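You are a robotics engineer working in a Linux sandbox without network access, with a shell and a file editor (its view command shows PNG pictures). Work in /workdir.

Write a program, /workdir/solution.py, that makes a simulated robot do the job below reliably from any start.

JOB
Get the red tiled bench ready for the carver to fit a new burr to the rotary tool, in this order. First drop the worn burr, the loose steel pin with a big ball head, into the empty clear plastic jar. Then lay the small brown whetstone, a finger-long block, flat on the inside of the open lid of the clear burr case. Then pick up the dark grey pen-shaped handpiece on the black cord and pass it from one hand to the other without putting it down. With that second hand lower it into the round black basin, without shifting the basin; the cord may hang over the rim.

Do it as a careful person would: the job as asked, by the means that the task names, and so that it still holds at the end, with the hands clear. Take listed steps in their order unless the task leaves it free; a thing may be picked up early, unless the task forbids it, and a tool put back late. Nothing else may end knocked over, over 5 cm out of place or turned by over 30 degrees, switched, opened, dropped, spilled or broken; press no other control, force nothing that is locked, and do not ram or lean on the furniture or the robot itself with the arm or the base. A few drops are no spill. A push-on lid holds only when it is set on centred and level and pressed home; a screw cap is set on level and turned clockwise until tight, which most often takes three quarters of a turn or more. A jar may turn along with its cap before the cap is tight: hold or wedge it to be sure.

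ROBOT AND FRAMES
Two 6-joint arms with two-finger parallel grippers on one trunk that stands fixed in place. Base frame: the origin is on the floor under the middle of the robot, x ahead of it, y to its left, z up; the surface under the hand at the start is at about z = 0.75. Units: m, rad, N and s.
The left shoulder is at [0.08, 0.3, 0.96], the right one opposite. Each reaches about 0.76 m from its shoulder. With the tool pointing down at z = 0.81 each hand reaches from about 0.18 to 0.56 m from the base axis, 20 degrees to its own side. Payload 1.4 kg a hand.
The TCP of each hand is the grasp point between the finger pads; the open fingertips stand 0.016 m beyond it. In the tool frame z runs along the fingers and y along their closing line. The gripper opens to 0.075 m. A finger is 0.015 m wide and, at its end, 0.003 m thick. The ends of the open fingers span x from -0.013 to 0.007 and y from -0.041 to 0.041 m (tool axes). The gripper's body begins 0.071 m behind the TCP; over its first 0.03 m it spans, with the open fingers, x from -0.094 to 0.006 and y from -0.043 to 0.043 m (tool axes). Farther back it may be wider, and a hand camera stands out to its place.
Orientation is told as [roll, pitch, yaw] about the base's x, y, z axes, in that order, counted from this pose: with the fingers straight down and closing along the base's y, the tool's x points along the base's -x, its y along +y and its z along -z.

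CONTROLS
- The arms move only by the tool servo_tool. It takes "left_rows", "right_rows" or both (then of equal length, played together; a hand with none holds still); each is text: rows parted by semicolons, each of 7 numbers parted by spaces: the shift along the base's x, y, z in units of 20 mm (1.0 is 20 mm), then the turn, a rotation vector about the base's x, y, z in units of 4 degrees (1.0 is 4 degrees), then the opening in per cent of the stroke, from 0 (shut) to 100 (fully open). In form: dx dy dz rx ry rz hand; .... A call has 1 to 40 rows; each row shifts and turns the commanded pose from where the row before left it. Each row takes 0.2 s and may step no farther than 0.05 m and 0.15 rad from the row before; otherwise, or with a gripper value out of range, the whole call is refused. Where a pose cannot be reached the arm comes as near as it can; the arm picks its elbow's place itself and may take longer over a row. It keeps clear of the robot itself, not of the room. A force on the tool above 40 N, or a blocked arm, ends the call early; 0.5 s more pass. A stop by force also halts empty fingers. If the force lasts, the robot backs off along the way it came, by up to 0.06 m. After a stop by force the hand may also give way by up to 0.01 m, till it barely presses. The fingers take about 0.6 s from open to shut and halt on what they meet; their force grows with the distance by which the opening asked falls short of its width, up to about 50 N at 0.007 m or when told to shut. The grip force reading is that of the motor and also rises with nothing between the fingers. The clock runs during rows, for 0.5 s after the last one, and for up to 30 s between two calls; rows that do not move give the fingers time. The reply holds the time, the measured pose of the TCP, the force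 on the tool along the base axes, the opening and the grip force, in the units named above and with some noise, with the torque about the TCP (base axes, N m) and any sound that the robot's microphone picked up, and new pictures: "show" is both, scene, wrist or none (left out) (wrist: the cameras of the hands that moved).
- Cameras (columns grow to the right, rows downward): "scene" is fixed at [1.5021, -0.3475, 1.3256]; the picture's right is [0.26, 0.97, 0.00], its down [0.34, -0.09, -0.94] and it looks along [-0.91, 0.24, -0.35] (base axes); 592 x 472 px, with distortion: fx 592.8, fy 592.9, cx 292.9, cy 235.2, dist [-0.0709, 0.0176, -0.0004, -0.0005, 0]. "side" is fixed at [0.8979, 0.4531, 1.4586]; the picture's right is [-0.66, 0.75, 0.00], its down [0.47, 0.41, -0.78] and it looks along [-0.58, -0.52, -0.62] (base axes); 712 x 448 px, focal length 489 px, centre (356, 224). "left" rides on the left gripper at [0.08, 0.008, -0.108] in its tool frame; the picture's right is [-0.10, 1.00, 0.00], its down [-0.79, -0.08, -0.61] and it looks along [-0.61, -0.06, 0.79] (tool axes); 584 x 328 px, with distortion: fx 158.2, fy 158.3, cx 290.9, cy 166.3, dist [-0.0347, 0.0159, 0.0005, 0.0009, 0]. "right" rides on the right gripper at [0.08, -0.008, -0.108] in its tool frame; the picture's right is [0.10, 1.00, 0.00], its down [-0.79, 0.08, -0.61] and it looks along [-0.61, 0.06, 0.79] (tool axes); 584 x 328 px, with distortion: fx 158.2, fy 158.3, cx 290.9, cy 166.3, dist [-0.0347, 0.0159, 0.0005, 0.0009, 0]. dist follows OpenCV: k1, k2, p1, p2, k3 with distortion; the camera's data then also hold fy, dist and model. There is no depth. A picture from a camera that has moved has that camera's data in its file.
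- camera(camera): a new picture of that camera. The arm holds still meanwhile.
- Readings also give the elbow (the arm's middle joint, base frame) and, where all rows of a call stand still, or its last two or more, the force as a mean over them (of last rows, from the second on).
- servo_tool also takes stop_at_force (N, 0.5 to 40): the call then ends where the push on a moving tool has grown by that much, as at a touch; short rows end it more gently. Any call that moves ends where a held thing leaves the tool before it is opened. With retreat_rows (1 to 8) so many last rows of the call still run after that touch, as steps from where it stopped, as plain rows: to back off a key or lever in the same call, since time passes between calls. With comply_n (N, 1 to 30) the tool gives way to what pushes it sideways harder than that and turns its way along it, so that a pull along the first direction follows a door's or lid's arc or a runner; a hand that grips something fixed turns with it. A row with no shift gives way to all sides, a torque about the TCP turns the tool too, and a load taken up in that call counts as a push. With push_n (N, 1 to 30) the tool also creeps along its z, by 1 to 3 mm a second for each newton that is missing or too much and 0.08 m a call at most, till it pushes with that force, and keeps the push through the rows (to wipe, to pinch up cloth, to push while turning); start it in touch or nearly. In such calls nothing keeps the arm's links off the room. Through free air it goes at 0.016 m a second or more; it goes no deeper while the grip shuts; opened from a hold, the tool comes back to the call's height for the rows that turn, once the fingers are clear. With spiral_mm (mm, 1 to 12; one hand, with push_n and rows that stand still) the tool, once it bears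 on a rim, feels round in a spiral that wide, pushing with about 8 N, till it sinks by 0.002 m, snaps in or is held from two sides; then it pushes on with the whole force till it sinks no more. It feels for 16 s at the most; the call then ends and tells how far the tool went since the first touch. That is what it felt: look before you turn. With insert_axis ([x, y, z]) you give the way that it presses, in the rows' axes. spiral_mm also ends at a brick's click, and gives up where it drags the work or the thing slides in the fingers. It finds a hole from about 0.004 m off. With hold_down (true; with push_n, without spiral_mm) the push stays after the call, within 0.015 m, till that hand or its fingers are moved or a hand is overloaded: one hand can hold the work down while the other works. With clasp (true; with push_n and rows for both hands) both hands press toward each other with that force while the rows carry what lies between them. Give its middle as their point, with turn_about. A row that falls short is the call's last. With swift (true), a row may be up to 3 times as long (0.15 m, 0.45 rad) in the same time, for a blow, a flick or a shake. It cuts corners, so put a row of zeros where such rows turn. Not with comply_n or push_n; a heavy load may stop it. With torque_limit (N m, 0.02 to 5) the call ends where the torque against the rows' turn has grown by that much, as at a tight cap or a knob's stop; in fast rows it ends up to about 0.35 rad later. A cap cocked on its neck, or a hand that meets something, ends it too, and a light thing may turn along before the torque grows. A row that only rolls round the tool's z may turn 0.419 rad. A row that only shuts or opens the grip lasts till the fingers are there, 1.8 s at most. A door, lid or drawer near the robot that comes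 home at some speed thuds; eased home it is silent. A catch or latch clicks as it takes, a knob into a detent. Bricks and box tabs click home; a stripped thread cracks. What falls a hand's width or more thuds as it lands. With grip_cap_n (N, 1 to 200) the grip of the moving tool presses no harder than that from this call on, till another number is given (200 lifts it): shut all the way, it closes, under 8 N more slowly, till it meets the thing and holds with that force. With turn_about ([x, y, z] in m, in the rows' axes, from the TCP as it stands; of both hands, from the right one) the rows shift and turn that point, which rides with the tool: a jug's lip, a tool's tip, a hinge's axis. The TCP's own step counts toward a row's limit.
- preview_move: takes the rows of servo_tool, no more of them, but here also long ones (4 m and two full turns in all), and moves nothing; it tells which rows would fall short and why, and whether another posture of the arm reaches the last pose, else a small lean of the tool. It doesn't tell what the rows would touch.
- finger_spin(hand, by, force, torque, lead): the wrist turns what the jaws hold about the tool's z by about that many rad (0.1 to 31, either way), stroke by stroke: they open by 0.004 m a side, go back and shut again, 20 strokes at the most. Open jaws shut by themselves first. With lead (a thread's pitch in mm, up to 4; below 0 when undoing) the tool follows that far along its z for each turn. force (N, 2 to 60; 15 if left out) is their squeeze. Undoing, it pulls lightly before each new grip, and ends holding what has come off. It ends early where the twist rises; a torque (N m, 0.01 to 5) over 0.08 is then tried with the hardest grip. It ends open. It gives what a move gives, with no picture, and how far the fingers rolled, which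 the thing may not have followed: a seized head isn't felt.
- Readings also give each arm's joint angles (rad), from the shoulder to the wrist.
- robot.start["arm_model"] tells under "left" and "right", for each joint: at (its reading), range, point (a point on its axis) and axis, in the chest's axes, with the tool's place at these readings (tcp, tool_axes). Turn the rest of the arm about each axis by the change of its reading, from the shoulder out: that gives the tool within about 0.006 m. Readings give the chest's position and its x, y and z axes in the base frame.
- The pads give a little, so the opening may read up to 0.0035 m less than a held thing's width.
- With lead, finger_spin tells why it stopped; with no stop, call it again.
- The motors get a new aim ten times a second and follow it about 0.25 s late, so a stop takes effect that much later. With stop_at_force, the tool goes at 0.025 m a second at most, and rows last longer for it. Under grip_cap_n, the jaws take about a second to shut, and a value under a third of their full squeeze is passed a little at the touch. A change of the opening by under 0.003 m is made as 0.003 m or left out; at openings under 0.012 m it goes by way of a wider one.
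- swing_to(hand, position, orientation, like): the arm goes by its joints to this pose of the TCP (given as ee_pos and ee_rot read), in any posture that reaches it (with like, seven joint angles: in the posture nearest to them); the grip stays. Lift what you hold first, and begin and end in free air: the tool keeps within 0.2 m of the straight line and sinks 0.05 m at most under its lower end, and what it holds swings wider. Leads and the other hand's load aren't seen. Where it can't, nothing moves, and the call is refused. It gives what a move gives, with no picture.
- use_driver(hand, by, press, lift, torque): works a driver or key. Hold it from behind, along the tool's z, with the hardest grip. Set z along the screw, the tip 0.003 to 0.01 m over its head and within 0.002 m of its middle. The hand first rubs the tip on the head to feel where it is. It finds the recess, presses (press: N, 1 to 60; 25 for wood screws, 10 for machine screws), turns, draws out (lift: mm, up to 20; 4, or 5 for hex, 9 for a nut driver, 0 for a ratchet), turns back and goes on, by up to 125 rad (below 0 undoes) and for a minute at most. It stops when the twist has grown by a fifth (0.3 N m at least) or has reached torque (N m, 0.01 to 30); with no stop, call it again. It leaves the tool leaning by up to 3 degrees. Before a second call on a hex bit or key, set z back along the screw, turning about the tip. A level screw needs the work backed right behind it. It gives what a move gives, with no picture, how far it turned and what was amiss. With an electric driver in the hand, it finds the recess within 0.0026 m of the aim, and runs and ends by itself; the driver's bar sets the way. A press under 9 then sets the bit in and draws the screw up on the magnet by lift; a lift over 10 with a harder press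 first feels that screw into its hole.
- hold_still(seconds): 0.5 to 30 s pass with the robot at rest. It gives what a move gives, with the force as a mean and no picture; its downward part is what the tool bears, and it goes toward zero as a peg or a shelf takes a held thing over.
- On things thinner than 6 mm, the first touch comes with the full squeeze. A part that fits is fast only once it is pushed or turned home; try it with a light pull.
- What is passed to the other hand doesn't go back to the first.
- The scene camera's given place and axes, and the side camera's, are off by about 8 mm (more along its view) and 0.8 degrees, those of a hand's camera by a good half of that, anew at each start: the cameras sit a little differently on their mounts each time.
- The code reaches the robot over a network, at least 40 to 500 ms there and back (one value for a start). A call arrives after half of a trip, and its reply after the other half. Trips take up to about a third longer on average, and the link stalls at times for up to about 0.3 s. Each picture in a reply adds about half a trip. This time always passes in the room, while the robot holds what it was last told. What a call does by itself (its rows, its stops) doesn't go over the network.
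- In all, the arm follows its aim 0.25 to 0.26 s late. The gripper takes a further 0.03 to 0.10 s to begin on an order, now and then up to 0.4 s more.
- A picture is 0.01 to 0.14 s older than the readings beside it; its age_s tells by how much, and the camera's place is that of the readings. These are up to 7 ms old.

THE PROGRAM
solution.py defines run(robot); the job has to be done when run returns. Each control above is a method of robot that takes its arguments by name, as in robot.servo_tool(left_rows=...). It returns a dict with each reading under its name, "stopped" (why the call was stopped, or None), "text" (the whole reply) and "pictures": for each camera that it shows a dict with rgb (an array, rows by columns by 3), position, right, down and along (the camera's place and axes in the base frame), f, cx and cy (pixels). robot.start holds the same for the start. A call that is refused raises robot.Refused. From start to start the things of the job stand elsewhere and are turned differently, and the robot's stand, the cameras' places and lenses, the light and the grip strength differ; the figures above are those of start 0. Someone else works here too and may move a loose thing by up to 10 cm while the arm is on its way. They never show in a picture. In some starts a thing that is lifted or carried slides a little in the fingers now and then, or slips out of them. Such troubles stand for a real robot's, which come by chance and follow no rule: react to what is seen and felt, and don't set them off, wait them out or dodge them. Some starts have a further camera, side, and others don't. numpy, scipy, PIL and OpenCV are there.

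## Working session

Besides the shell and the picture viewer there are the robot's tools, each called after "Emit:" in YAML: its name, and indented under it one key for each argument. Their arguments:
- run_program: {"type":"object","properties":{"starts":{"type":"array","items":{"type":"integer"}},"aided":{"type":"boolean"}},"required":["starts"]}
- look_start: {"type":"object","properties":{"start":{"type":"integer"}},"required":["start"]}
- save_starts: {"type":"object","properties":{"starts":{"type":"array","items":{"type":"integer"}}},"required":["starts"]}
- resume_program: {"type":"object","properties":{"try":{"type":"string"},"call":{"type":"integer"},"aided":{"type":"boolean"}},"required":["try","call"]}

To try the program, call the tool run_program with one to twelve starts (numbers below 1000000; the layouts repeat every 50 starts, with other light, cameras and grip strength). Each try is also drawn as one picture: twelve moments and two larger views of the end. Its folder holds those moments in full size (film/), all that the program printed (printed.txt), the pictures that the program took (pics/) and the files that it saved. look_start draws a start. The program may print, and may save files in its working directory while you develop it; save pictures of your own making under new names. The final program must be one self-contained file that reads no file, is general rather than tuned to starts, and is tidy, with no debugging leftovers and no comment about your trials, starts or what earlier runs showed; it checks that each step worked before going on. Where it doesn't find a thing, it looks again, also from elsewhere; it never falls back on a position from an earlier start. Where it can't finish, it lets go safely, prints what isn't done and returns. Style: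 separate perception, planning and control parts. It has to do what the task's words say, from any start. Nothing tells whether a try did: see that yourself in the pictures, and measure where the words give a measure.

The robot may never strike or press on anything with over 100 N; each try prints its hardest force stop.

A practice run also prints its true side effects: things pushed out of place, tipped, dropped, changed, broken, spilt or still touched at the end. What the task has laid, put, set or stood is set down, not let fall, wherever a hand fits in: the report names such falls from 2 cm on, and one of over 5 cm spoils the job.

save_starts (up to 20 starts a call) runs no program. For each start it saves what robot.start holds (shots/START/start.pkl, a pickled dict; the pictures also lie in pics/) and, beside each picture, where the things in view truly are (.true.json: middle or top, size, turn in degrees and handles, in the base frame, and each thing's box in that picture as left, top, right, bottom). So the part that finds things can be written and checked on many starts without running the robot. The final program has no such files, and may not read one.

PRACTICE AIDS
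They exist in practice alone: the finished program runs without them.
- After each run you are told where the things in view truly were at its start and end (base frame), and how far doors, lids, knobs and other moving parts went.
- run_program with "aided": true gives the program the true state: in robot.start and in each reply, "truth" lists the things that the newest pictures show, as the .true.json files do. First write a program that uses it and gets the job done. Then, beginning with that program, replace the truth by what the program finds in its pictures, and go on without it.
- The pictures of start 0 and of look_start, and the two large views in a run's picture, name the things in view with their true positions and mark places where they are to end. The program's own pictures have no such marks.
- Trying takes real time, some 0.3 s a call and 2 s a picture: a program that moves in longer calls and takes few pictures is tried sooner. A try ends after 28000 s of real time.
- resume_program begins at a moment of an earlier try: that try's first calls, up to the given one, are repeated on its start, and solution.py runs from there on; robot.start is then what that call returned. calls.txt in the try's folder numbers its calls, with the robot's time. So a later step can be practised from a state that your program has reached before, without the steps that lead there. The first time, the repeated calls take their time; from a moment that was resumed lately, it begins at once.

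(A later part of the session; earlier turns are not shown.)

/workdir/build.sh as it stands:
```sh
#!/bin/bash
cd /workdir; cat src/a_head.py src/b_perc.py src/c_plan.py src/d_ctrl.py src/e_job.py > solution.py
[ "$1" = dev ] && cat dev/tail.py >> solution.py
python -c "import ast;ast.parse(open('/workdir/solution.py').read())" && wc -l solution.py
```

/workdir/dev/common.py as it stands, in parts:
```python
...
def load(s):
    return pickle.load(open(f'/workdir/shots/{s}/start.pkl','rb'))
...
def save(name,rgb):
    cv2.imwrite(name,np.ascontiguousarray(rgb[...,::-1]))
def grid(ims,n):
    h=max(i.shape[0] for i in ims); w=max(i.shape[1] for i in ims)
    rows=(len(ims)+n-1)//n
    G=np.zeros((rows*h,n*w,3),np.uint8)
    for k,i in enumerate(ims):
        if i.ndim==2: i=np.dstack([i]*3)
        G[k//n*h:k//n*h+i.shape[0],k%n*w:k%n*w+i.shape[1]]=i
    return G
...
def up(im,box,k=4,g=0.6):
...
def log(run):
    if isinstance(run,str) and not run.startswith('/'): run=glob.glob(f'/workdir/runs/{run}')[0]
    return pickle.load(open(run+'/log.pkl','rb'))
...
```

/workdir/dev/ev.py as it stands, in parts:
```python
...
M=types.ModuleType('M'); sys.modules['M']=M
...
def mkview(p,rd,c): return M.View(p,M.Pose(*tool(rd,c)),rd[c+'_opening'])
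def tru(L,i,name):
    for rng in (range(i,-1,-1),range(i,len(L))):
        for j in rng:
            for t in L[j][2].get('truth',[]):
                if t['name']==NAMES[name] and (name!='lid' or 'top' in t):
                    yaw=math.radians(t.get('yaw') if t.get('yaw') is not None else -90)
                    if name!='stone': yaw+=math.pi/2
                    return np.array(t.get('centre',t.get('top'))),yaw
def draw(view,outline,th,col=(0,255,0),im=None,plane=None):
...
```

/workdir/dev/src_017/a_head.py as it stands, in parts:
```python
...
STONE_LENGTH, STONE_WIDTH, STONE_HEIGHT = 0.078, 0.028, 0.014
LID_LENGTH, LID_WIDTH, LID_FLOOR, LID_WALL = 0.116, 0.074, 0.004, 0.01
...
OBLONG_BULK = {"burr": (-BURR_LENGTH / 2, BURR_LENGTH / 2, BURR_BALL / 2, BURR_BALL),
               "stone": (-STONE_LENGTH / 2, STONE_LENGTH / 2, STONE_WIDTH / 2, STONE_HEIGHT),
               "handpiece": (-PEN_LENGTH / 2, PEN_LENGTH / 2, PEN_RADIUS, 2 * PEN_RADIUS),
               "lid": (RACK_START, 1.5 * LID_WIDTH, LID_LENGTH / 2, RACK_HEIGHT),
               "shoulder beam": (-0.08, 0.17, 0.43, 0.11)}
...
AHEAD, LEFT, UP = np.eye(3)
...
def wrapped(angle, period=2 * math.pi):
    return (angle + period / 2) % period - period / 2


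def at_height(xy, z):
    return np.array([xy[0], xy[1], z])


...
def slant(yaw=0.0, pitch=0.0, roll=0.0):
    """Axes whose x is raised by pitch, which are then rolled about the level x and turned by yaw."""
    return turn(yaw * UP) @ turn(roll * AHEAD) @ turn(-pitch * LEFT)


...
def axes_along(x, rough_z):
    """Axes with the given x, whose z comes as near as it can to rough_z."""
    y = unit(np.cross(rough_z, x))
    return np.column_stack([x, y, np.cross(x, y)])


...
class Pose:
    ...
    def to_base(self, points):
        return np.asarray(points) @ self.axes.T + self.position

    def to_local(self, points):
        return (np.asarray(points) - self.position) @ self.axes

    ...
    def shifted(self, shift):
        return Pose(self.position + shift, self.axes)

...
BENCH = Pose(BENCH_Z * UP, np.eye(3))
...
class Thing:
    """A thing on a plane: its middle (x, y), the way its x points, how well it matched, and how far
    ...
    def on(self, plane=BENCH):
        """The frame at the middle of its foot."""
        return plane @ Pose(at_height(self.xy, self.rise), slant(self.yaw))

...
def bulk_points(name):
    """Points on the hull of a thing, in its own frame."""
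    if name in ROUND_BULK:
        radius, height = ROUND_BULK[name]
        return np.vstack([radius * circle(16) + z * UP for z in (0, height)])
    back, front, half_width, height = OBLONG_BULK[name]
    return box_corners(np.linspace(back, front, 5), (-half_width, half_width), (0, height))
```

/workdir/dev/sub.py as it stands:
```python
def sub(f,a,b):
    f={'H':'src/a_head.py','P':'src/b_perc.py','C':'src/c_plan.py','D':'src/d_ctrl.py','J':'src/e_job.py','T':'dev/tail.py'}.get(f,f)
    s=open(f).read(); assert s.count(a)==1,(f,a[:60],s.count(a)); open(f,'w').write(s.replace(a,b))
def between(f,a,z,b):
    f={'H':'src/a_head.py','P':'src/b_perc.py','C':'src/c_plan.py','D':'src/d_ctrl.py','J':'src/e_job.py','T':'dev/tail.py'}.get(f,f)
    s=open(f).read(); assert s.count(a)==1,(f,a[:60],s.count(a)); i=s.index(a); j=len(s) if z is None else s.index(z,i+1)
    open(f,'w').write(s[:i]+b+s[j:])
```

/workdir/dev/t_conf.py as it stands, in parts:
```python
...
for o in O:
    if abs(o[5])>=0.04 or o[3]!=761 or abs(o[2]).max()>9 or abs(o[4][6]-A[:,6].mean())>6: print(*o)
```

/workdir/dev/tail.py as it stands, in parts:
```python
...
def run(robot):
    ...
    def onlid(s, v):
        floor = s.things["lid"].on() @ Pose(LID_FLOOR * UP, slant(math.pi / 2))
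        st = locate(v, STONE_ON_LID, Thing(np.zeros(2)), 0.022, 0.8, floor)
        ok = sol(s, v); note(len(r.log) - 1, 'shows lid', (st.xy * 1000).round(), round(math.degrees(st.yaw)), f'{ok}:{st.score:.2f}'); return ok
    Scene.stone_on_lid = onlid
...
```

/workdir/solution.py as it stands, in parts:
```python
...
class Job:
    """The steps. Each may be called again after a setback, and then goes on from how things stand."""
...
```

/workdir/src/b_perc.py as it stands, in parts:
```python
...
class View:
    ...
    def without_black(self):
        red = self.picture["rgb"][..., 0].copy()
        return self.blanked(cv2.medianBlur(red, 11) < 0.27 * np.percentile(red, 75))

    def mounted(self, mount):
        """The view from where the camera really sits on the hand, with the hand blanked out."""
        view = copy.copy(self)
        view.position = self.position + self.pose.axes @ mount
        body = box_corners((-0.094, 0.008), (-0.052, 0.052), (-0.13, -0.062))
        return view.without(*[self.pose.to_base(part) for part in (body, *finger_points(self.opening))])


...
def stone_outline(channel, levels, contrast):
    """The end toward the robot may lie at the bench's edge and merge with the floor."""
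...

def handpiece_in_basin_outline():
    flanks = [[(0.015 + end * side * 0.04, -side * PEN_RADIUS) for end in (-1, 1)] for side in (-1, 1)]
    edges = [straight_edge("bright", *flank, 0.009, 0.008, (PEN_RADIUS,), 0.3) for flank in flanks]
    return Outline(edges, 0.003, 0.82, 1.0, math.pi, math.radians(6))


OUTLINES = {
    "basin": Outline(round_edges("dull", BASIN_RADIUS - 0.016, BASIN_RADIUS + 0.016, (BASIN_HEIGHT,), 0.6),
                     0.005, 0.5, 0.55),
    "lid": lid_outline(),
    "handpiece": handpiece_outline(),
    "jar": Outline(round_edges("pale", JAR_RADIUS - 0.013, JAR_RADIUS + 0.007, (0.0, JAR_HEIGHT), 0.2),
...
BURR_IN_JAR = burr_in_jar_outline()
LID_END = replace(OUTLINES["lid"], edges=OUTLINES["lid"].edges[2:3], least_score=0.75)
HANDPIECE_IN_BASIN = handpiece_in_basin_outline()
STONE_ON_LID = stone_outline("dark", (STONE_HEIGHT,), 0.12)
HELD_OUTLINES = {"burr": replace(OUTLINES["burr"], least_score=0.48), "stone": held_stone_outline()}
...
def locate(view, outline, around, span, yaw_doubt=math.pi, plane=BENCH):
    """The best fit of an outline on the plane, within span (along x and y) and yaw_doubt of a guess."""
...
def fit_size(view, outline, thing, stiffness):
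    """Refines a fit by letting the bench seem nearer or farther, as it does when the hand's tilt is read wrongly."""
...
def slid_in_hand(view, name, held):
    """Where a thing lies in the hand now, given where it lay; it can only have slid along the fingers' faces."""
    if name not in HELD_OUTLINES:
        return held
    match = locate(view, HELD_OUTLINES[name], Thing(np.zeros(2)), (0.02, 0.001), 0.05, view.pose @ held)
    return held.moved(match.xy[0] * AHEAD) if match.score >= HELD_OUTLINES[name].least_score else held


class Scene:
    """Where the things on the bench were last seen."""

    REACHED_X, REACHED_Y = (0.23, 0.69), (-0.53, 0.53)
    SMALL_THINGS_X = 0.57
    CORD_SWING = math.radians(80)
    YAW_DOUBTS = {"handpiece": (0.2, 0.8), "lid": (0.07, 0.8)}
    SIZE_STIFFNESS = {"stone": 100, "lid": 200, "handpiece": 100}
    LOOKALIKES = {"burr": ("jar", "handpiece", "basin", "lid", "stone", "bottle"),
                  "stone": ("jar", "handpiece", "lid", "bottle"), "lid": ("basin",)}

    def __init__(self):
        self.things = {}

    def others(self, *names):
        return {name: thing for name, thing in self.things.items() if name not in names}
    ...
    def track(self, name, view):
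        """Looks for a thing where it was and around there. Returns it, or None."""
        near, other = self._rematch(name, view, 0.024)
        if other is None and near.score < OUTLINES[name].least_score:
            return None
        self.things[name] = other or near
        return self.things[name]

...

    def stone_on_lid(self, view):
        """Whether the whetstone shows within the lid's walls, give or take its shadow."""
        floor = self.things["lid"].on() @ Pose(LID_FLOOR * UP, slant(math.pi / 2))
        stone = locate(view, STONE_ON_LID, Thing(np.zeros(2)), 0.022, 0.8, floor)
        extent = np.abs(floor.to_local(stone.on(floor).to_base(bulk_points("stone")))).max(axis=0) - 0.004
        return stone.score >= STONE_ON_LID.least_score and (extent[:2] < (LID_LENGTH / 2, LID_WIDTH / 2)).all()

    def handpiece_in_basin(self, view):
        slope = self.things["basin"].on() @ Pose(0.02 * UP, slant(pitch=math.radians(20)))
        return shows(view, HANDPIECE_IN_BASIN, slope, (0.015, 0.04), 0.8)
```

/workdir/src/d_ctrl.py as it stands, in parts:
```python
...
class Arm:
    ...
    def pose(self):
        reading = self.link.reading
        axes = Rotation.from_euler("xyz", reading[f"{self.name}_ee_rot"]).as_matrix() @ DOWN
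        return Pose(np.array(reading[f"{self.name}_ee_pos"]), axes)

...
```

```bash
cd /workdir && sed -i 's/abs(o\[4\]\[6\]-A\[:,6\].mean())>6: print/abs(o[4][5]+2)>5: print/; s/if abs(o\[5\])>=0.04 or o\[3\]!=761 or abs(o\[2\]).max()>9 or /if /' dev/t_conf.py && python3 dev/t_conf.py | tail -n +6; cat > dev/t_touch.py <<'E'
import sys; sys.path.insert(0,'dev')
from ev import *
import multiprocessing as mp
R=pickle.load(open('dev/stone.pkl','rb'))
P=[(r,R[k+1:k+3]) for k,r in enumerate(R[:-2]) if r['tag']=='stone_onto_lid/pick' and R[k+1]['kind']=='held' and R[k+1]['run']==r['run'] and 0.022<R[k+1]['rd']['left_opening']<0.033]
def f(p):
    r,hs=p
    v=mkview(r['pic'],r['rd'],'left').mounted(r['mount'])
    ax=v.pose.axes
    xs=-ax[:,0].copy(); xs[2]=0; xs/=np.linalg.norm(xs)
    held=M.Pose(np.array([0,0,M.TIP]),ax.T@M.axes_along(xs,M.UP))
    best=None
    for h in hs:
        if h['kind']!='held' or h['run']!=r['run']: continue
        vv=mkview(h['pic'],h['rd'],'left').mounted(h['mount'])
        b=M.locate(vv,M.HELD_OUTLINES['stone'],M.Thing(np.zeros(2)),(0.034,0.001),0.05,vv.pose@held)
        if best is None or b.score>best.score: best=b
    a=M.locate(v,M.OUTLINES['stone'],M.Thing(np.zeros(2)),(0.045,0.012),0.15,v.pose@held)
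    return r['run'],r['stone'][0][:2].round(2),round(math.degrees(M.wrapped(r['stone'][1],math.pi))),round(best.xy[0]*1000),round(a.xy[0]*1000),round(a.xy[1]*1000),round(a.score,2),round((v.pose.to_base(held.position)[2]-0.75)*1000)
with mp.Pool(4) as p: O=p.map(f,P)
A=np.array([o[3:] for o in O]); d=A[:,1]-A[:,0]
print(len(O),'diff',d.mean().round(1),d.std().round(1),d.min(),d.max(),'score',np.percentile(A[:,3],[0,10,50]).round(2), 'corr tipz',np.corrcoef(A[:,0],A[:,4])[0,1].round(2))
for o,e in zip(O,d):
    if abs(o[3])>8 or abs(e-d.mean())>5 or o[6]<0.6: print(*o)
E
python3 dev/t_touch.py
```

```text
013_start24 94 [-0.  3.] 761 [-30. -29.  -1.  82.  71. -28.  -2.   0.  81.  70.] 0.02
013_start24 96 [-0.  3.] 761 [-0. 12.  1. 99. 85.  5.  9.  2. 97. 84.] 0.03
015_start7 100 [-14.   2.] 761 [  8. -13.   6.  83.  77.  -8.  20.  -5.  95.  95.] -0.08
76 diff -3.7 8.5 -20.0 32.0 score [0.7  0.78 0.94] corr tipz -0.3
011_start14 [0.27 0.21] -16 -2 -21 0 0.83 11
011_start16 [0.31 0.34] 17 10 1 -2 0.85 1
012_start14 [0.27 0.21] -16 15 11 0 0.93 1
012_start15 [0.41 0.36] -74 1 -10 0 0.9 2
012_start19 [0.4  0.08] -34 -5 18 0 0.78 2
012_start21 [0.33 0.11] 61 -9 -28 3 0.86 3
013_start24 [0.45 0.19] 24 5 -4 1 0.9 1
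013_start25 [0.35 0.35] 50 11 4 -1 0.81 1
013_start27 [0.4  0.32] 37 14 6 0 0.94 1
013_start32 [0.41 0.15] -59 -5 -24 3 0.73 1
015_start26 [0.4  0.39] 10 -3 -14 0 0.79 8
015_start32 [0.41 0.15] -59 -8 24 2 0.7 1
016_start2 [0.31 0.18] 47 11 5 0 0.96 2
016_start3 [0.41 0.32] -6 9 4 1 0.97 1
016_start32 [0.41 0.15] -59 -4 25 2 0.7 1
016_start57 [0.48 0.37] 88 11 2 0 0.94 0
016_start6 [0.33 0.33] 14 13 -7 2 0.76 0
017_start56 [0.33 0.33] 14 5 -9 1 0.74 0
017_start6 [0.33 0.33] 14 9 -7 2 0.76 0
017_start69 [0.4  0.08] -34 -7 13 1 0.76 3
017_start77 [0.4  0.32] 37 18 12 1 0.94 0
023_start109 [0.48 0.37] -77 16 6 -1 0.92 2
023_start114 [0.27 0.21] -16 20 14 -1 0.95 1
023_start129 [0.33 0.27] -72 -6 -1 -1 0.98 1
027_start24614 [0.27 0.21] -16 28 21 -1 0.9 1
```

```bash
cd /workdir && cat > dev/t_edge.py <<'E'
import sys; sys.path.insert(0,'dev')
from ev import *
R=pickle.load(open('dev/stone.pkl','rb'))
ims=[]
for run in ('011_start14','012_start14','023_start114','027_start24614','017_start77','023_start109'):
    r=[r for r in R if r['run']==run and r['tag'].endswith('pick/home_in')][-1]
    v=mkview(r['pic'],r['rd'],'left').mounted(r['mount'])
    t=M.Thing(r['stone'][0][:2],M.wrapped(r['stone'][1],math.pi))
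    o=M.OUTLINES['stone']
    n=M.locate(v,o,t,0.03,0.2)
    s=[]
    for rise in np.linspace(-0.025,0.025,7):
        a=M.locate(v,o,n,0.03,o.yaw_step,M.BENCH.shifted(rise*M.UP)); s.append('%d/%d'%(t.on().to_local(a.on().position)[0]*1000,a.score*100))
    th=M.fit_size(v,o,n,100)
    print(run,(r['mount']*1000).round(),' '.join(s),'->',(t.on().to_local(th.on().position)[:2]*1000).round())
    ims.append(up(draw(v,o,n),(240,90,340,200),k=3,g=0.8))
save('dev/g1.png',grid(ims,3))
E
python3 dev/t_edge.py
```

```text
011_start14 [ 2.  4. -7.] 16/82 5/88 -1/92 -9/87 -18/79 -28/77 -36/76 -> [-2.  8.]
012_start14 [ 1.  4. -6.] 12/84 4/87 -1/90 -6/89 -16/82 -25/92 -29/95 -> [-14.   7.]
023_start114 [ 4. -2. -7.] 13/79 6/79 -1/86 -7/84 -14/79 -25/90 -30/93 -> [-22.   6.]
027_start24614 [ 4.  2. -8.] 13/78 5/79 -1/79 -8/79 -15/80 -26/92 -30/95 -> [-28.   8.]
017_start77 [ 6.  3. -3.] 36/75 25/76 15/77 5/77 -8/86 -16/94 -24/95 -> [-18.  -1.]
023_start109 [-5.  3. -2.] -10/70 -2/67 3/73 5/91 13/96 22/92 30/77 -> [13. -7.]
```

View /workdir/dev/g1.png

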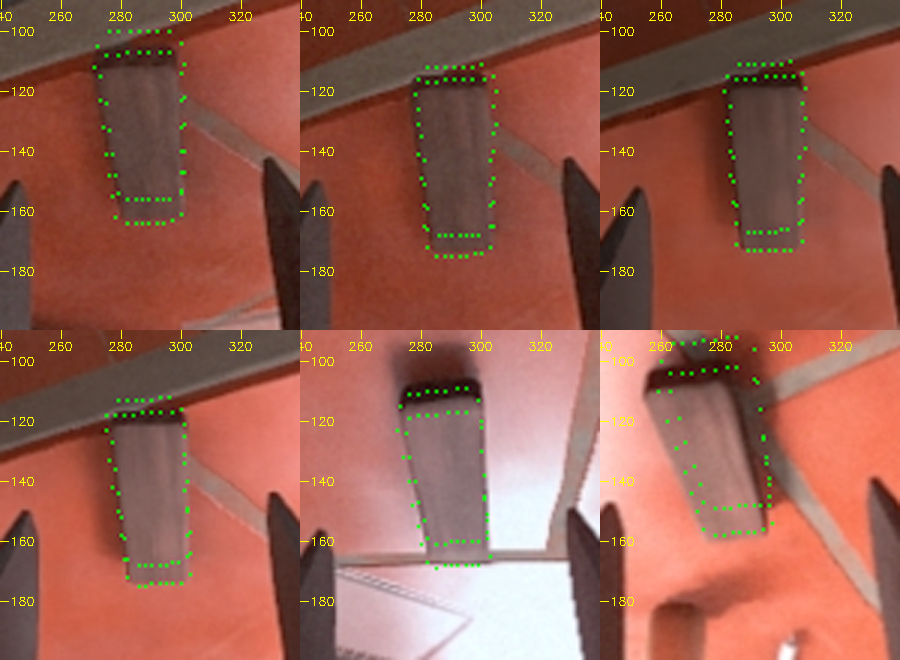

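```bash
cd /workdir && cat > dev/t_stiff.py <<'E'
import sys; sys.path.insert(0,'dev')
from ev import *
import multiprocessing as mp
R=pickle.load(open('dev/stone.pkl','rb'))
P=[(R[k-1],r,R[k+1:k+3]) for k,r in enumerate(R[:-2]) if r['tag']=='stone_onto_lid/pick' and R[k-1]['tag'].endswith('pick/home_in') and R[k+1]['kind']=='held' and R[k+1]['run']==r['run'] and 0.022<R[k+1]['rd']['left_opening']<0.033 and r['run'][:3]>='012']
ST=(100,200,300,500,1000,1e4)
def f(p):
    c,r,hs=p
    v=mkview(r['pic'],r['rd'],'left').mounted(r['mount'])
    ax=v.pose.axes
    xs=-ax[:,0].copy(); xs[2]=0; xs/=np.linalg.norm(xs)
    held=M.Pose(np.array([0,0,M.TIP]),ax.T@M.axes_along(xs,M.UP))
    best=None
    for h in hs:
        if h['kind']!='held' or h['run']!=r['run']: continue
        vv=mkview(h['pic'],h['rd'],'left').mounted(h['mount'])
        b=M.locate(vv,M.HELD_OUTLINES['stone'],M.Thing(np.zeros(2)),(0.034,0.001),0.05,vv.pose@held)
        if best is None or b.score>best.score: best=b
    F=v.pose@held
    cv=mkview(c['pic'],c['rd'],'left').mounted(c['mount'])
    o=M.OUTLINES['stone']
    n=M.locate(cv,o,M.Thing(F.position[:2],math.atan2(xs[1],xs[0])),0.024,0.2)
    out=[]
    for s in ST:
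        th=M.fit_size(cv,o,n,s); out.append((F.to_local(M.at_height(th.xy,F.position[2]))[0]-best.xy[0])*1000)
    return r['run'],np.array(out),th.score
with mp.Pool(4) as p: O=p.map(f,P)
A=np.array([o[1] for o in O]); print(len(A),ST)
for n,g in(('mean',A.mean(0)),('sd',A.std(0)),('min',A.min(0)),('max',A.max(0))): print(n,g.round(1))
for o in O:
    if abs(o[1]).max()>11: print(o[0],o[1].round(),round(o[2],2))
E
python3 dev/t_stiff.py
```

```text
71 (100, 200, 300, 500, 1000, 10000.0)
mean [-2.8 -2.5 -2.3 -2.1 -2.1 -2.2]
sd [6.9 6.2 5.8 5.2 4.9 5.2]
min [-29.1 -26.4 -23.  -17.1 -18.1 -18.5]
max [ 8.   7.9  7.7  7.4  8.7 10.2]
012_start14 [-13.  -8.  -6.  -5.  -6.  -7.] 0.9
013_start27 [-13. -10.  -9.  -8.  -7.   5.] 0.77
016_start57 [-12. -11. -11. -10.  -9.  -8.] 0.94
016_start6 [-14. -16. -16. -17. -18. -19.] 0.92
017_start56 [ -5.  -5.  -6.  -6.  -8. -12.] 0.89
017_start6 [-11. -12. -13. -14. -15. -15.] 0.92
017_start77 [-19. -17. -15. -10.  -5.   4.] 0.78
023_start109 [-16. -15. -15. -14. -11.  -8.] 0.9
023_start114 [-22. -14. -10.  -7.  -8.  -8.] 0.85
027_start24614 [-29. -26. -23. -14.  -9.  -9.] 0.8
```

```bash
cd /workdir && cat > dev/t_stiff2.py <<'E'
import sys; sys.path.insert(0,'dev')
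from ev import *
import multiprocessing as mp,re
R=[r for r in pickle.load(open('dev/stone.pkl','rb')) if r['kind']=='pick' and r['tag']!='stone_onto_lid/pick' and 'look_past' not in r['tag']]
def f(r):
    v=mkview(r['pic'],r['rd'],'left').mounted(r['mount']); o=M.OUTLINES['stone']
    t=M.Thing(r['stone'][0][:2],M.wrapped(r['stone'][1],math.pi))
    n=M.locate(v,o,t,0.03,0.2)
    return r['run'],r['i'],r['tag'].split('/')[-1],[M.fit_size(v,o,n,s).score for s in (100,500)]
def g(d):
    L=log(d); m=re.findall(r'mount \[(.*?)\]',open(d+'/notes.txt').read())
    mount=np.array([float(x) for x in m[1].split()])/1000
    V=[mkview(o['pictures']['left'],k['reading'],'left').mounted(mount) for n,k,o in L[:22] if n=='camera' and k['camera']=='left']
    t=tru(L,20,'stone'); t=M.Thing(t[0][:2],M.wrapped(t[1],math.pi)); o=M.OUTLINES['stone']
    S=np.array([[M.fit_size(v.without_black(),o,M.locate(v.without_black(),o,t,0.04,0.3),s).score for s in (100,500)] for v in V])
    return os.path.basename(d),S.max(0)
with mp.Pool(4) as p:
    O=p.map(f,R); G=p.map(g,[d for d in sorted(glob.glob('/workdir/runs/0*')) if d.split('/')[-1][:3] in('013','015','016','017','023','027')])
A=np.array([o[3] for o in O]); print(len(A),np.percentile(A,[0,2,10,50],axis=0).round(2).T)
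for o in O:
    if o[3][1]<0.76: print(o[:3],np.round(o[3],2))
A=np.array([o[1] for o in G]); print(len(A),np.percentile(A,[0,2,10,50],axis=0).round(2).T)
for o in G:
    if o[1][1]<0.78: print(o[0],o[1].round(2))
E
python3 dev/t_stiff2.py
```

```text
278 [[0.53 0.74 0.89 0.95]
 [0.52 0.74 0.84 0.95]]
('011_start7', 54, 'home_in') [0.67 0.67]
('011_start7', 56, 'spot') [0.66 0.66]
('011_start7', 58, 'spot') [0.77 0.76]
('012_start20', 52, 'home_in') [0.72 0.71]
('013_start26', 71, 'home_in') [0.73 0.73]
('013_start34', 50, 'home_in') [0.53 0.52]
('015_start7', 58, 'home_in') [0.75 0.75]
('023_start121', 58, 'home_in') [0.69 0.67]
47 [[0.64 0.71 0.8  0.97]
 [0.64 0.71 0.79 0.96]]
013_start26 [0.64 0.64]
013_start27 [0.71 0.71]
013_start28 [0.72 0.72]
023_start114 [0.77 0.77]
027_start24614 [0.77 0.77]
```

```bash
cd /workdir && python3 - <<'E'
import sys; sys.path.insert(0,'dev')
from sub import *
sub('P','SIZE_STIFFNESS = {"stone": 100,','SIZE_STIFFNESS = {"stone": 500,')
sub('P','''    match = locate(view, HELD_OUTLINES[name], Thing(np.zeros(2)), (0.02, 0.001), 0.05, view.pose @ held)
''','''    play = OBLONG_BULK[name][1] - 0.005
    match = locate(view, HELD_OUTLINES[name], Thing(np.zeros(2)), (play, 0.001), 0.05, view.pose @ held)
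''')
sub('P','''LID_END = replace(''','''LID_WALLS = replace(OUTLINES["lid"], edges=OUTLINES["lid"].edges[:3], least_score=0.75)
LID_END = replace(''')
between('P','    def stone_on_lid(self, view):','    def handpiece_in_basin','''    def stone_on_lid(self, view):
        """Whether the whetstone shows within the lid's walls; beside it there is some allowance for its shadow."""
        lid = locate(view, LID_WALLS, self.things["lid"], 0.035, 0.1)
        floor = lid.on() @ Pose(LID_FLOOR * UP, slant(math.pi / 2))
        stone = locate(view, STONE_ON_LID, Thing(np.zeros(2)), (0.03, 0.022), 0.8, floor)
        along, across, _ = np.abs(floor.to_local(stone.on(floor).to_base(bulk_points("stone")))).max(axis=0)
        return (lid.score >= LID_WALLS.least_score and stone.score >= STONE_ON_LID.least_score
                and along < LID_LENGTH / 2 and across < LID_WIDTH / 2 + 0.004)

''')
sub('P','''STONE_ON_LID = stone_outline("dark", (STONE_HEIGHT,), 0.12)''','''STONE_ON_LID = replace(stone_outline("dark", (STONE_HEIGHT,), 0.12), least_score=0.75)''')
sub('T','''        floor = s.things["lid"].on() @ Pose(LID_FLOOR * UP, slant(math.pi / 2))
        st = locate(v, STONE_ON_LID, Thing(np.zeros(2)), 0.022, 0.8, floor)
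''','''        floor = locate(v, LID_WALLS, s.things["lid"], 0.035, 0.1).on() @ Pose(LID_FLOOR * UP, slant(math.pi / 2))
        st = locate(v, STONE_ON_LID, Thing(np.zeros(2)), (0.03, 0.022), 0.8, floor)
''')
E
grep -n -A12 "def stone_on_lid" src/b_perc.py; cat > dev/t_conf2.py <<'E'
import sys; sys.path.insert(0,'dev')
from ev import *
import multiprocessing as mp,re
R=[r for r in pickle.load(open('dev/stone.pkl','rb')) if r['kind']=='confirm']
def f(r):
    v=mkview(r['pic'],r['rd'],'left').mounted(r['mount'])
    tl=M.Thing(r['lid'][0][:2],r['lid'][1])
    sc=M.Scene(); sc.things['lid']=M.Thing(tl.xy+(0.003,0.003),tl.yaw)
    return r['run'],r['i'],bool(sc.track('lid',v) and sc.stone_on_lid(v)),round(r['stone'][0][2]*1000)
def g(d):
    L=log(d); m=re.findall(r'mount \[(.*?)\]',open(d+'/notes.txt').read())
    mount=np.array([float(x) for x in m[1].split()])/1000
    for i,(n,k,o) in enumerate(L):
        if n=='camera' and k['tag']=='stone_onto_lid':
            v=mkview(o['pictures']['left'],k['reading'],'left').mounted(mount); t=tru(L,i,'lid')
            sc=M.Scene(); sc.things['lid']=M.Thing(t[0][:2],t[1]); sc.track('lid',v)
            l=M.locate(v,M.LID_WALLS,sc.things['lid'],0.035,0.1); fl=l.on()@M.Pose(M.LID_FLOOR*M.UP,M.slant(math.pi/2))
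            return os.path.basename(d),sc.stone_on_lid(v),round(M.locate(v,M.STONE_ON_LID,M.Thing(np.zeros(2)),(0.03,0.022),0.8,fl).score,2)
with mp.Pool(4) as p:
    O=p.map(f,R); G=[x for x in p.map(g,[d for d in sorted(glob.glob('/workdir/runs/0*')) if d.split('/')[-1][:3] in('015','016','017','023','027')]) if x]
print(len(O),[o for o in O if not o[2] or o[3]!=761]); print('empty lids',len(G),[x for x in G if x[1] or x[2]>0.6])
E
python3 dev/t_conf2.py; cat dev/faults2.py | head -30
```

```text
462:    def stone_on_lid(self, view):
463-        """Whether the whetstone shows within the lid's walls; beside it there is some allowance for its shadow."""
464-        lid = locate(view, LID_WALLS, self.things["lid"], 0.035, 0.1)
465-        floor = lid.on() @ Pose(LID_FLOOR * UP, slant(math.pi / 2))
466-        stone = locate(view, STONE_ON_LID, Thing(np.zeros(2)), (0.03, 0.022), 0.8, floor)
467-        along, across, _ = np.abs(floor.to_local(stone.on(floor).to_base(bulk_points("stone")))).max(axis=0)
468-        return (lid.score >= LID_WALLS.least_score and stone.score >= STONE_ON_LID.least_score
469-                and along < LID_LENGTH / 2 and across < LID_WIDTH / 2 + 0.004)
470-
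471-    def handpiece_in_basin(self, view):
472-        slope = self.things["basin"].on() @ Pose(0.02 * UP, slant(pitch=math.radians(20)))
473-        return shows(view, HANDPIECE_IN_BASIN, slope, (0.015, 0.04), 0.8)
474-
75 [('013_start24', 94, False, 761), ('015_start7', 98, False, 761), ('015_start7', 100, False, 761), ('027_start24614', 95, False, 763), ('027_start24614', 97, False, 763)]
empty lids 37 []


# ---- development only: steps that always fail, to try the give-up path ----
_run2, _home, _offer = run, Job.home_in, Job.reach_for
def run(robot):
    x = [t for t in robot.start['truth'] if t['name'] == 'small whetstone'][0]['centre'][0]
    bad = {0.311: 'jar', 0.34: 'lid', 0.368: 'basin', 0.392: 'offer'}.get(x)
    def home(self, arm, name, *a):
        if name == bad: raise Setback('forced')
        return _home(self, arm, name, *a)
    def offer(self, *a):
        if bad == 'offer': raise Setback('forced')
        return _offer(self, *a)
    Job.home_in, Job.reach_for = home, offer
    _run2(robot)
```

```bash
cd /workdir && cat > dev/faults3.py <<'E'


# ---- development only: the first lay goes onto the lid's wall ----
_run3, _leo = run, Scene.lid_end_offset
def run(robot):
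    t = [t for t in robot.start['truth'] if t['name'] == 'small whetstone'][0]['centre']
    off = {0.409: (0, -0.038, 0), 0.381: (0, 0.038, 0), 0.405: (-0.042, 0, 0), 0.294: (0, -0.038, 0)}.get(t[0])
    left = [off] if off else []
    def leo(s, v):
        return _leo(s, v) + (left.pop() if left else 0)
    Scene.lid_end_offset = leo
    Job.handpiece_into_basin = lambda self: None
    _run3(robot)
E
./build.sh dev && cat dev/faults3.py >> solution.py
```

```text
1545 solution.py
```

Emit:
run_program:
  starts: [24614,38,39,42,48]
  aided: true

```text
start 24614: the program ran to its end; ended at 188 s after 125 calls; force stops 0; side effects: none; picture: runs/028_start24614/film.png
truly, at the start (base frame, m): round burr middle [0.356, -0.17, 0.753], turned -90.0 degrees; plastic jar top [0.45, -0.35, 0.753], turned -90.0 degrees; small whetstone middle [0.266, 0.208, 0.757], turned 164.0 degrees; burr case lid top [0.463, 0.23, 0.754], turned -90.0 degrees; rotary handpiece middle [0.49, -0.21, 0.763], turned -90.0 degrees; black rubber basin top [0.47, 0.02, 0.754], turned -90.0 degrees; glue bottle middle [0.4, 0.45, 0.799], turned -90.0 degrees; burr case lid middle [0.463, 0.23, 0.753], turned to 180.0 degrees (shut 0.0, open 180.0); drum burr middle [0.543, 0.279, 0.772], turned -90.0 degrees; burr rack middle [0.53, 0.23, 0.762], turned to 38.7 degrees (shut 0.0, open 75.0); drum burr middle [0.543, 0.221, 0.772], turned -90.0 degrees; flame burr middle [0.543, 0.198, 0.772], turned -90.0 degrees; drum burr middle [0.539, 0.192, 0.769], turned -90.0 degrees; ball burr middle [0.542, 0.186, 0.771], turned -90.0 degrees; burr case middle [0.54, 0.23, 0.756], turned -90.0 degrees; needle burr middle [0.543, 0.181, 0.772], turned -90.0 degrees
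truly, at the end (base frame, m): round burr middle [0.447, -0.354, 0.757], turned -89.0 degrees; plastic jar top [0.45, -0.35, 0.753], turned -90.0 degrees; small whetstone middle [0.462, 0.233, 0.761], turned 90.0 degrees; burr case lid top [0.462, 0.23, 0.754], turned -90.0 degrees; rotary handpiece middle [0.49, -0.21, 0.763], turned -90.0 degrees; black rubber basin top [0.47, 0.02, 0.754], turned -90.0 degrees; glue bottle middle [0.4, 0.45, 0.799], turned -90.0 degrees; plastic jar middle [0.45, -0.35, 0.797], turned -90.0 degrees; marking scriber middle [0.33, 0.533, 0.759], turned -90.0 degrees; burr case lid middle [0.462, 0.23, 0.753], turned to 180.0 degrees (shut 0.0, open 180.0); collet ring middle [0.491, -0.21, 0.763], turned to 0.0 degrees (shut 0.0, open 60.0); drum burr middle [0.542, 0.28, 0.772], turned -90.0 degrees; ball burr middle [0.54, 0.274, 0.771], turned -89.0 degrees; needle burr middle [0.54, 0.268, 0.771], turned -89.0 degrees; cone burr middle [0.542, 0.262, 0.772], turned -90.0 degrees; flame burr middle [0.539, 0.256, 0.77], turned -89.0 degrees
truly, parts that move: burr case lid turns from 0 (shut) to 180 (open) degrees: 180 at the start, 180 to 180 on the way, 180 at the end; burr rack turns from 0 (shut) to 75 (open) degrees: 38.7 at the start, 38.6 to 38.7 on the way, 38.6 at the end; collet ring turns from 0 (shut) to 60 (open) degrees: 0 at the start, 0 to 0 on the way, 0 at the end; power switch turns from -14 (shut) to 14 (open) degrees: -14 at the start, -14 to -14 on the way, -14 at the end; direction switch slides from 0 (shut) to 16 (open) mm: 0 at the start, 0 to 0 on the way, 0 at the end; burr case lid turns from 0 (shut) to 180 (open) degrees: 180 at the start, 180 to 180 on the way, 180 at the end
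Setback in laying the whetstone on the lid: the left arm stopped: stopped in row 6 (left hand): the held thing left the tool; the commanded pose is now the measured one.
Done.

start 38: the program ran to its end; ended at 260 s after 159 calls; force stops 0; side effects: none; picture: runs/028_start38/film.png
truly, at the start (base frame, m): round burr middle [0.406, -0.17, 0.753], turned -90.0 degrees; plastic jar top [0.5, -0.35, 0.753], turned -90.0 degrees; small whetstone middle [0.409, 0.246, 0.757], turned -44.0 degrees; burr case lid top [0.513, 0.23, 0.754], turned -90.0 degrees; rotary handpiece middle [0.54, -0.21, 0.763], turned -90.0 degrees; black rubber basin top [0.52, 0.02, 0.754], turned -90.0 degrees; glue bottle middle [0.45, 0.45, 0.799], turned -90.0 degrees; burr case lid middle [0.513, 0.23, 0.753], turned to 180.0 degrees (shut 0.0, open 180.0); plastic jar middle [0.5, -0.35, 0.797], turned -90.0 degrees; marking scriber middle [0.38, 0.533, 0.759], turned -90.0 degrees; drum burr middle [0.593, 0.279, 0.772], turned -90.0 degrees; drum burr middle [0.59, 0.25, 0.77], turned -90.0 degrees; burr rack middle [0.58, 0.23, 0.762], turned to 38.7 degrees (shut 0.0, open 75.0); drum burr middle [0.593, 0.221, 0.772], turned -90.0 degrees; flame burr middle [0.593, 0.198, 0.772], turned -90.0 degrees; ball burr middle [0.592, 0.186, 0.771], turned -90.0 degrees
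truly, at the end (base frame, m): round burr middle [0.494, -0.353, 0.757], turned -101.0 degrees; plastic jar top [0.5, -0.35, 0.753], turned -90.0 degrees; small whetstone middle [0.512, 0.227, 0.761], turned -90.0 degrees; burr case lid top [0.516, 0.23, 0.754], turned -90.0 degrees; rotary handpiece middle [0.54, -0.21, 0.763], turned -90.0 degrees; black rubber basin top [0.52, 0.02, 0.754], turned -90.0 degrees; glue bottle middle [0.45, 0.45, 0.799], turned -90.0 degrees; marking scriber middle [0.38, 0.533, 0.759], turned -90.0 degrees; plastic jar middle [0.5, -0.35, 0.797], turned -90.0 degrees; burr case lid middle [0.516, 0.23, 0.753], turned to 180.0 degrees (shut 0.0, open 180.0); collet ring middle [0.541, -0.21, 0.763], turned to 0.0 degrees (shut 0.0, open 60.0); drum burr middle [0.596, 0.28, 0.772], turned -90.0 degrees; needle burr middle [0.594, 0.268, 0.771], turned -90.0 degrees; ball burr middle [0.594, 0.274, 0.771], turned -91.0 degrees; cone burr middle [0.596, 0.262, 0.772], turned -90.0 degrees; flame burr middle [0.593, 0.256, 0.77], turned -90.0 degrees
truly, parts that move: burr case lid turns from 0 (shut) to 180 (open) degrees: 180 at the start, 180 to 180 on the way, 180 at the end; burr rack turns from 0 (shut) to 75 (open) degrees: 38.7 at the start, 38.3 to 38.7 on the way, 38.3 at the end; collet ring turns from 0 (shut) to 60 (open) degrees: 0 at the start, 0 to 0 on the way, 0 at the end; power switch turns from -14 (shut) to 14 (open) degrees: -14 at the start, -14 to -14 on the way, -14 at the end; direction switch slides from 0 (shut) to 16 (open) mm: 0 at the start, 0 to 0 on the way, 0 at the end; burr case lid turns from 0 (shut) to 180 (open) degrees: 180 at the start, 180 to 180 on the way, 180 at the end; burr case lid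 turns from 0 (shut) to 180 (open) degrees: 180 at the start, 180 to 180 on the way, 180 at the end
Setback in laying the whetstone on the lid: the stone has missed the lid.
Done.

start 39: the program ran to its end; ended at 161 s after 100 calls; force stops 0; side effects: none; picture: runs/028_start39/film.png
truly, at the start (base frame, m): round burr middle [0.406, -0.12, 0.753], turned -90.0 degrees; plastic jar top [0.5, -0.3, 0.753], turned -90.0 degrees; small whetstone middle [0.381, 0.388, 0.757], turned -98.0 degrees; burr case lid top [0.513, 0.28, 0.754], turned -90.0 degrees; rotary handpiece middle [0.54, -0.16, 0.763], turned -90.0 degrees; black rubber basin top [0.52, 0.07, 0.754], turned -90.0 degrees; plastic jar middle [0.5, -0.3, 0.797], turned -90.0 degrees; collet ring middle [0.541, -0.16, 0.763], turned to 0.0 degrees (shut 0.0, open 60.0); handpiece rest middle [0.66, -0.4, 0.765], turned -90.0 degrees; handpiece cord middle [0.696, -0.237, 0.757]; black rubber basin middle [0.52, 0.07, 0.786], turned -90.0 degrees; burr case lid middle [0.513, 0.28, 0.753], turned to 180.0 degrees (shut 0.0, open 180.0); pale stick offcut middle [0.786, -0.158, 0.756], turned -68.0 degrees; needle burr middle [0.593, 0.231, 0.772], turned -90.0 degrees; ball burr middle [0.592, 0.237, 0.771], turned -90.0 degrees; drum burr middle [0.589, 0.242, 0.769], turned -90.0 degrees
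truly, at the end (base frame, m): plastic jar top [0.5, -0.3, 0.753], turned -90.0 degrees; small whetstone middle [0.507, 0.303, 0.763], turned -91.0 degrees; burr case lid top [0.513, 0.28, 0.754], turned -90.0 degrees; rotary handpiece middle [0.54, -0.16, 0.763], turned -90.0 degrees; black rubber basin top [0.52, 0.07, 0.754], turned -90.0 degrees; glue bottle middle [0.45, 0.5, 0.799], turned -90.0 degrees; plastic jar middle [0.5, -0.3, 0.797], turned -90.0 degrees; marking scriber middle [0.38, 0.583, 0.759], turned -90.0 degrees; burr case lid middle [0.513, 0.28, 0.753], turned to 180.0 degrees (shut 0.0, open 180.0); needle burr middle [0.591, 0.318, 0.771], turned -90.0 degrees; drum burr middle [0.593, 0.329, 0.772], turned -90.0 degrees; ball burr middle [0.591, 0.324, 0.771], turned -90.0 degrees; flame burr middle [0.59, 0.306, 0.77], turned -90.0 degrees; cone burr middle [0.593, 0.312, 0.772], turned -90.0 degrees; drum burr middle [0.59, 0.3, 0.77], turned -90.0 degrees; burr rack middle [0.58, 0.28, 0.762], turned to 38.6 degrees (shut 0.0, open 75.0)
truly, parts that move: collet ring turns from 0 (shut) to 60 (open) degrees: 0 at the start, 0 to 0 on the way, 0 at the end; burr case lid turns from 0 (shut) to 180 (open) degrees: 180 at the start, 180 to 180 on the way, 180 at the end; power switch turns from -14 (shut) to 14 (open) degrees: -14 at the start, -14 to -14 on the way, -14 at the end; direction switch slides from 0 (shut) to 16 (open) mm: 0 at the start, 0 to 0 on the way, 0 at the end; speed dial turns from 0 (shut) to 270 (open) degrees: 0 at the start, 0 to 0 on the way, 0 at the end; burr rack turns from 0 (shut) to 75 (open) degrees: 38.7 at the start, 38.6 to 38.7 on the way, 38.6 at the end; burr case lid turns from 0 (shut) to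 180 (open) degrees: 180 at the start, 180 to 180 on the way, 180 at the end
Done.

start 42: the program ran to its end; ended at 234 s after 123 calls; force stops 0; side effects: none; picture: runs/028_start42/film.png
truly, at the start (base frame, m): round burr middle [0.456, -0.17, 0.753], turned -90.0 degrees; plastic jar top [0.55, -0.35, 0.753], turned -90.0 degrees; small whetstone middle [0.405, 0.278, 0.757], turned 70.0 degrees; burr case lid top [0.563, 0.23, 0.754], turned -90.0 degrees; rotary handpiece middle [0.59, -0.21, 0.763], turned -90.0 degrees; black rubber basin top [0.57, 0.02, 0.754], turned -90.0 degrees; plastic jar middle [0.55, -0.35, 0.797], turned -90.0 degrees; glue bottle middle [0.5, 0.45, 0.799], turned -90.0 degrees; burr case lid middle [0.563, 0.23, 0.753], turned to 180.0 degrees (shut 0.0, open 180.0); collet ring middle [0.591, -0.21, 0.763], turned to 0.0 degrees (shut 0.0, open 60.0); burr rack middle [0.63, 0.23, 0.762], turned to 38.7 degrees (shut 0.0, open 75.0); drum burr middle [0.643, 0.279, 0.772], turned -90.0 degrees; drum burr middle [0.643, 0.221, 0.772], turned -90.0 degrees; burr case middle [0.64, 0.23, 0.756], turned -90.0 degrees; marking scriber middle [0.43, 0.533, 0.759], turned -90.0 degrees; black rubber basin middle [0.57, 0.02, 0.786], turned -90.0 degrees
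truly, at the end (base frame, m): round burr middle [0.544, -0.356, 0.757], turned 78.0 degrees; plastic jar top [0.55, -0.35, 0.753], turned -90.0 degrees; small whetstone middle [0.524, 0.231, 0.761], turned 88.0 degrees; burr case lid top [0.54, 0.233, 0.754], turned -92.0 degrees; rotary handpiece middle [0.59, -0.21, 0.763], turned -90.0 degrees; black rubber basin top [0.57, 0.02, 0.754], turned -90.0 degrees; glue bottle middle [0.5, 0.45, 0.799], turned -90.0 degrees; marking scriber middle [0.43, 0.533, 0.759], turned -90.0 degrees; plastic jar middle [0.55, -0.35, 0.797], turned -90.0 degrees; burr case lid middle [0.54, 0.233, 0.753], turned to 180.0 degrees (shut 0.0, open 180.0); needle burr middle [0.619, 0.269, 0.771], turned -91.0 degrees; drum burr middle [0.622, 0.28, 0.772], turned -92.0 degrees; ball burr middle [0.619, 0.274, 0.771], turned -92.0 degrees; flame burr middle [0.618, 0.257, 0.77], turned -91.0 degrees; cone burr middle [0.621, 0.263, 0.772], turned -91.0 degrees; drum burr middle [0.617, 0.251, 0.77], turned -91.0 degrees
truly, parts that move: burr case lid turns from 0 (shut) to 180 (open) degrees: 180 at the start, 180 to 180 on the way, 180 at the end; collet ring turns from 0 (shut) to 60 (open) degrees: 0 at the start, 0 to 0 on the way, 0 at the end; burr rack turns from 0 (shut) to 75 (open) degrees: 38.7 at the start, 38.4 to 38.7 on the way, 38.4 at the end; power switch turns from -14 (shut) to 14 (open) degrees: -14 at the start, -14 to -14 on the way, -14 at the end; direction switch slides from 0 (shut) to 16 (open) mm: 0 at the start, 0 to 0 on the way, 0 at the end; burr case lid turns from 0 (shut) to 180 (open) degrees: 180 at the start, 180 to 180 on the way, 180 at the end; burr case lid turns from 0 (shut) to 180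 (open) degrees: 180 at the start, 180 to 180 on the way, 180 at the end; burr case lid turns from 0 (shut) to 180 (open) degrees: 180 at the start, 180 to 180 on the way, 180 at the end
Setback in dropping the burr into the jar: the burr isn't in the right hand.
Done.

start 48: the program ran to its end; ended at 248 s after 163 calls; force stops 0; side effects: none; picture: runs/028_start48/film.png
truly, at the start (base frame, m): round burr middle [0.356, -0.07, 0.753], turned -90.0 degrees; plastic jar top [0.45, -0.25, 0.753], turned -90.0 degrees; small whetstone middle [0.294, 0.374, 0.757], turned -44.0 degrees; burr case lid top [0.463, 0.33, 0.754], turned -90.0 degrees; rotary handpiece middle [0.49, -0.11, 0.763], turned -90.0 degrees; black rubber basin top [0.47, 0.12, 0.754], turned -90.0 degrees; plastic jar middle [0.45, -0.25, 0.797], turned -90.0 degrees; collet ring middle [0.491, -0.11, 0.763], turned to 0.0 degrees (shut 0.0, open 60.0); handpiece rest middle [0.61, -0.35, 0.765], turned -90.0 degrees; handpiece cord middle [0.646, -0.187, 0.757]; black rubber basin middle [0.47, 0.12, 0.786], turned -90.0 degrees; burr case lid middle [0.463, 0.33, 0.753], turned to 180.0 degrees (shut 0.0, open 180.0); large whetstone middle [0.63, -0.58, 0.764], turned -10.0 degrees; needle burr middle [0.543, 0.281, 0.772], turned -90.0 degrees; power switch middle [0.787, -0.316, 0.842], turned to -14.0 degrees (shut -14.0, open 14.0); ball burr middle [0.542, 0.287, 0.771], turned -90.0 degrees
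truly, at the end (base frame, m): round burr middle [0.448, -0.251, 0.757], turned -91.0 degrees; plastic jar top [0.45, -0.25, 0.753], turned -90.0 degrees; small whetstone middle [0.463, 0.331, 0.761], turned -89.0 degrees; burr case lid top [0.466, 0.331, 0.754], turned -90.0 degrees; rotary handpiece middle [0.49, -0.11, 0.763], turned -90.0 degrees; black rubber basin top [0.47, 0.12, 0.754], turned -90.0 degrees; glue bottle middle [0.4, 0.55, 0.799], turned -90.0 degrees; burr case lid middle [0.466, 0.331, 0.753], turned to 180.0 degrees (shut 0.0, open 180.0); plastic jar middle [0.45, -0.25, 0.797], turned -90.0 degrees; marking scriber middle [0.33, 0.633, 0.759], turned -90.0 degrees; needle burr middle [0.545, 0.368, 0.771], turned -91.0 degrees; ball burr middle [0.545, 0.374, 0.771], turned -90.0 degrees; drum burr middle [0.547, 0.38, 0.772], turned -90.0 degrees; flame burr middle [0.544, 0.357, 0.77], turned -90.0 degrees; cone burr middle [0.547, 0.363, 0.772], turned -90.0 degrees; drum burr middle [0.543, 0.351, 0.77], turned -90.0 degrees
truly, parts that move: collet ring turns from 0 (shut) to 60 (open) degrees: 0 at the start, 0 to 0 on the way, 0 at the end; burr case lid turns from 0 (shut) to 180 (open) degrees: 180 at the start, 180 to 180 on the way, 180 at the end; power switch turns from -14 (shut) to 14 (open) degrees: -14 at the start, -14 to -14 on the way, -14 at the end; speed dial turns from 0 (shut) to 270 (open) degrees: 0 at the start, 0 to 0 on the way, 0 at the end; burr rack turns from 0 (shut) to 75 (open) degrees: 38.7 at the start, 38.3 to 38.7 on the way, 38.3 at the end; burr case lid turns from 0 (shut) to 180 (open) degrees: 180 at the start, 180 to 180 on the way, 180 at the end; burr case lid turns from 0 (shut) to 180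 (open) degrees: 180 at the start, 180 to 180 on the way, 180 at the end
Setback in laying the whetstone on the lid: the stone has missed the lid.
Done.
```

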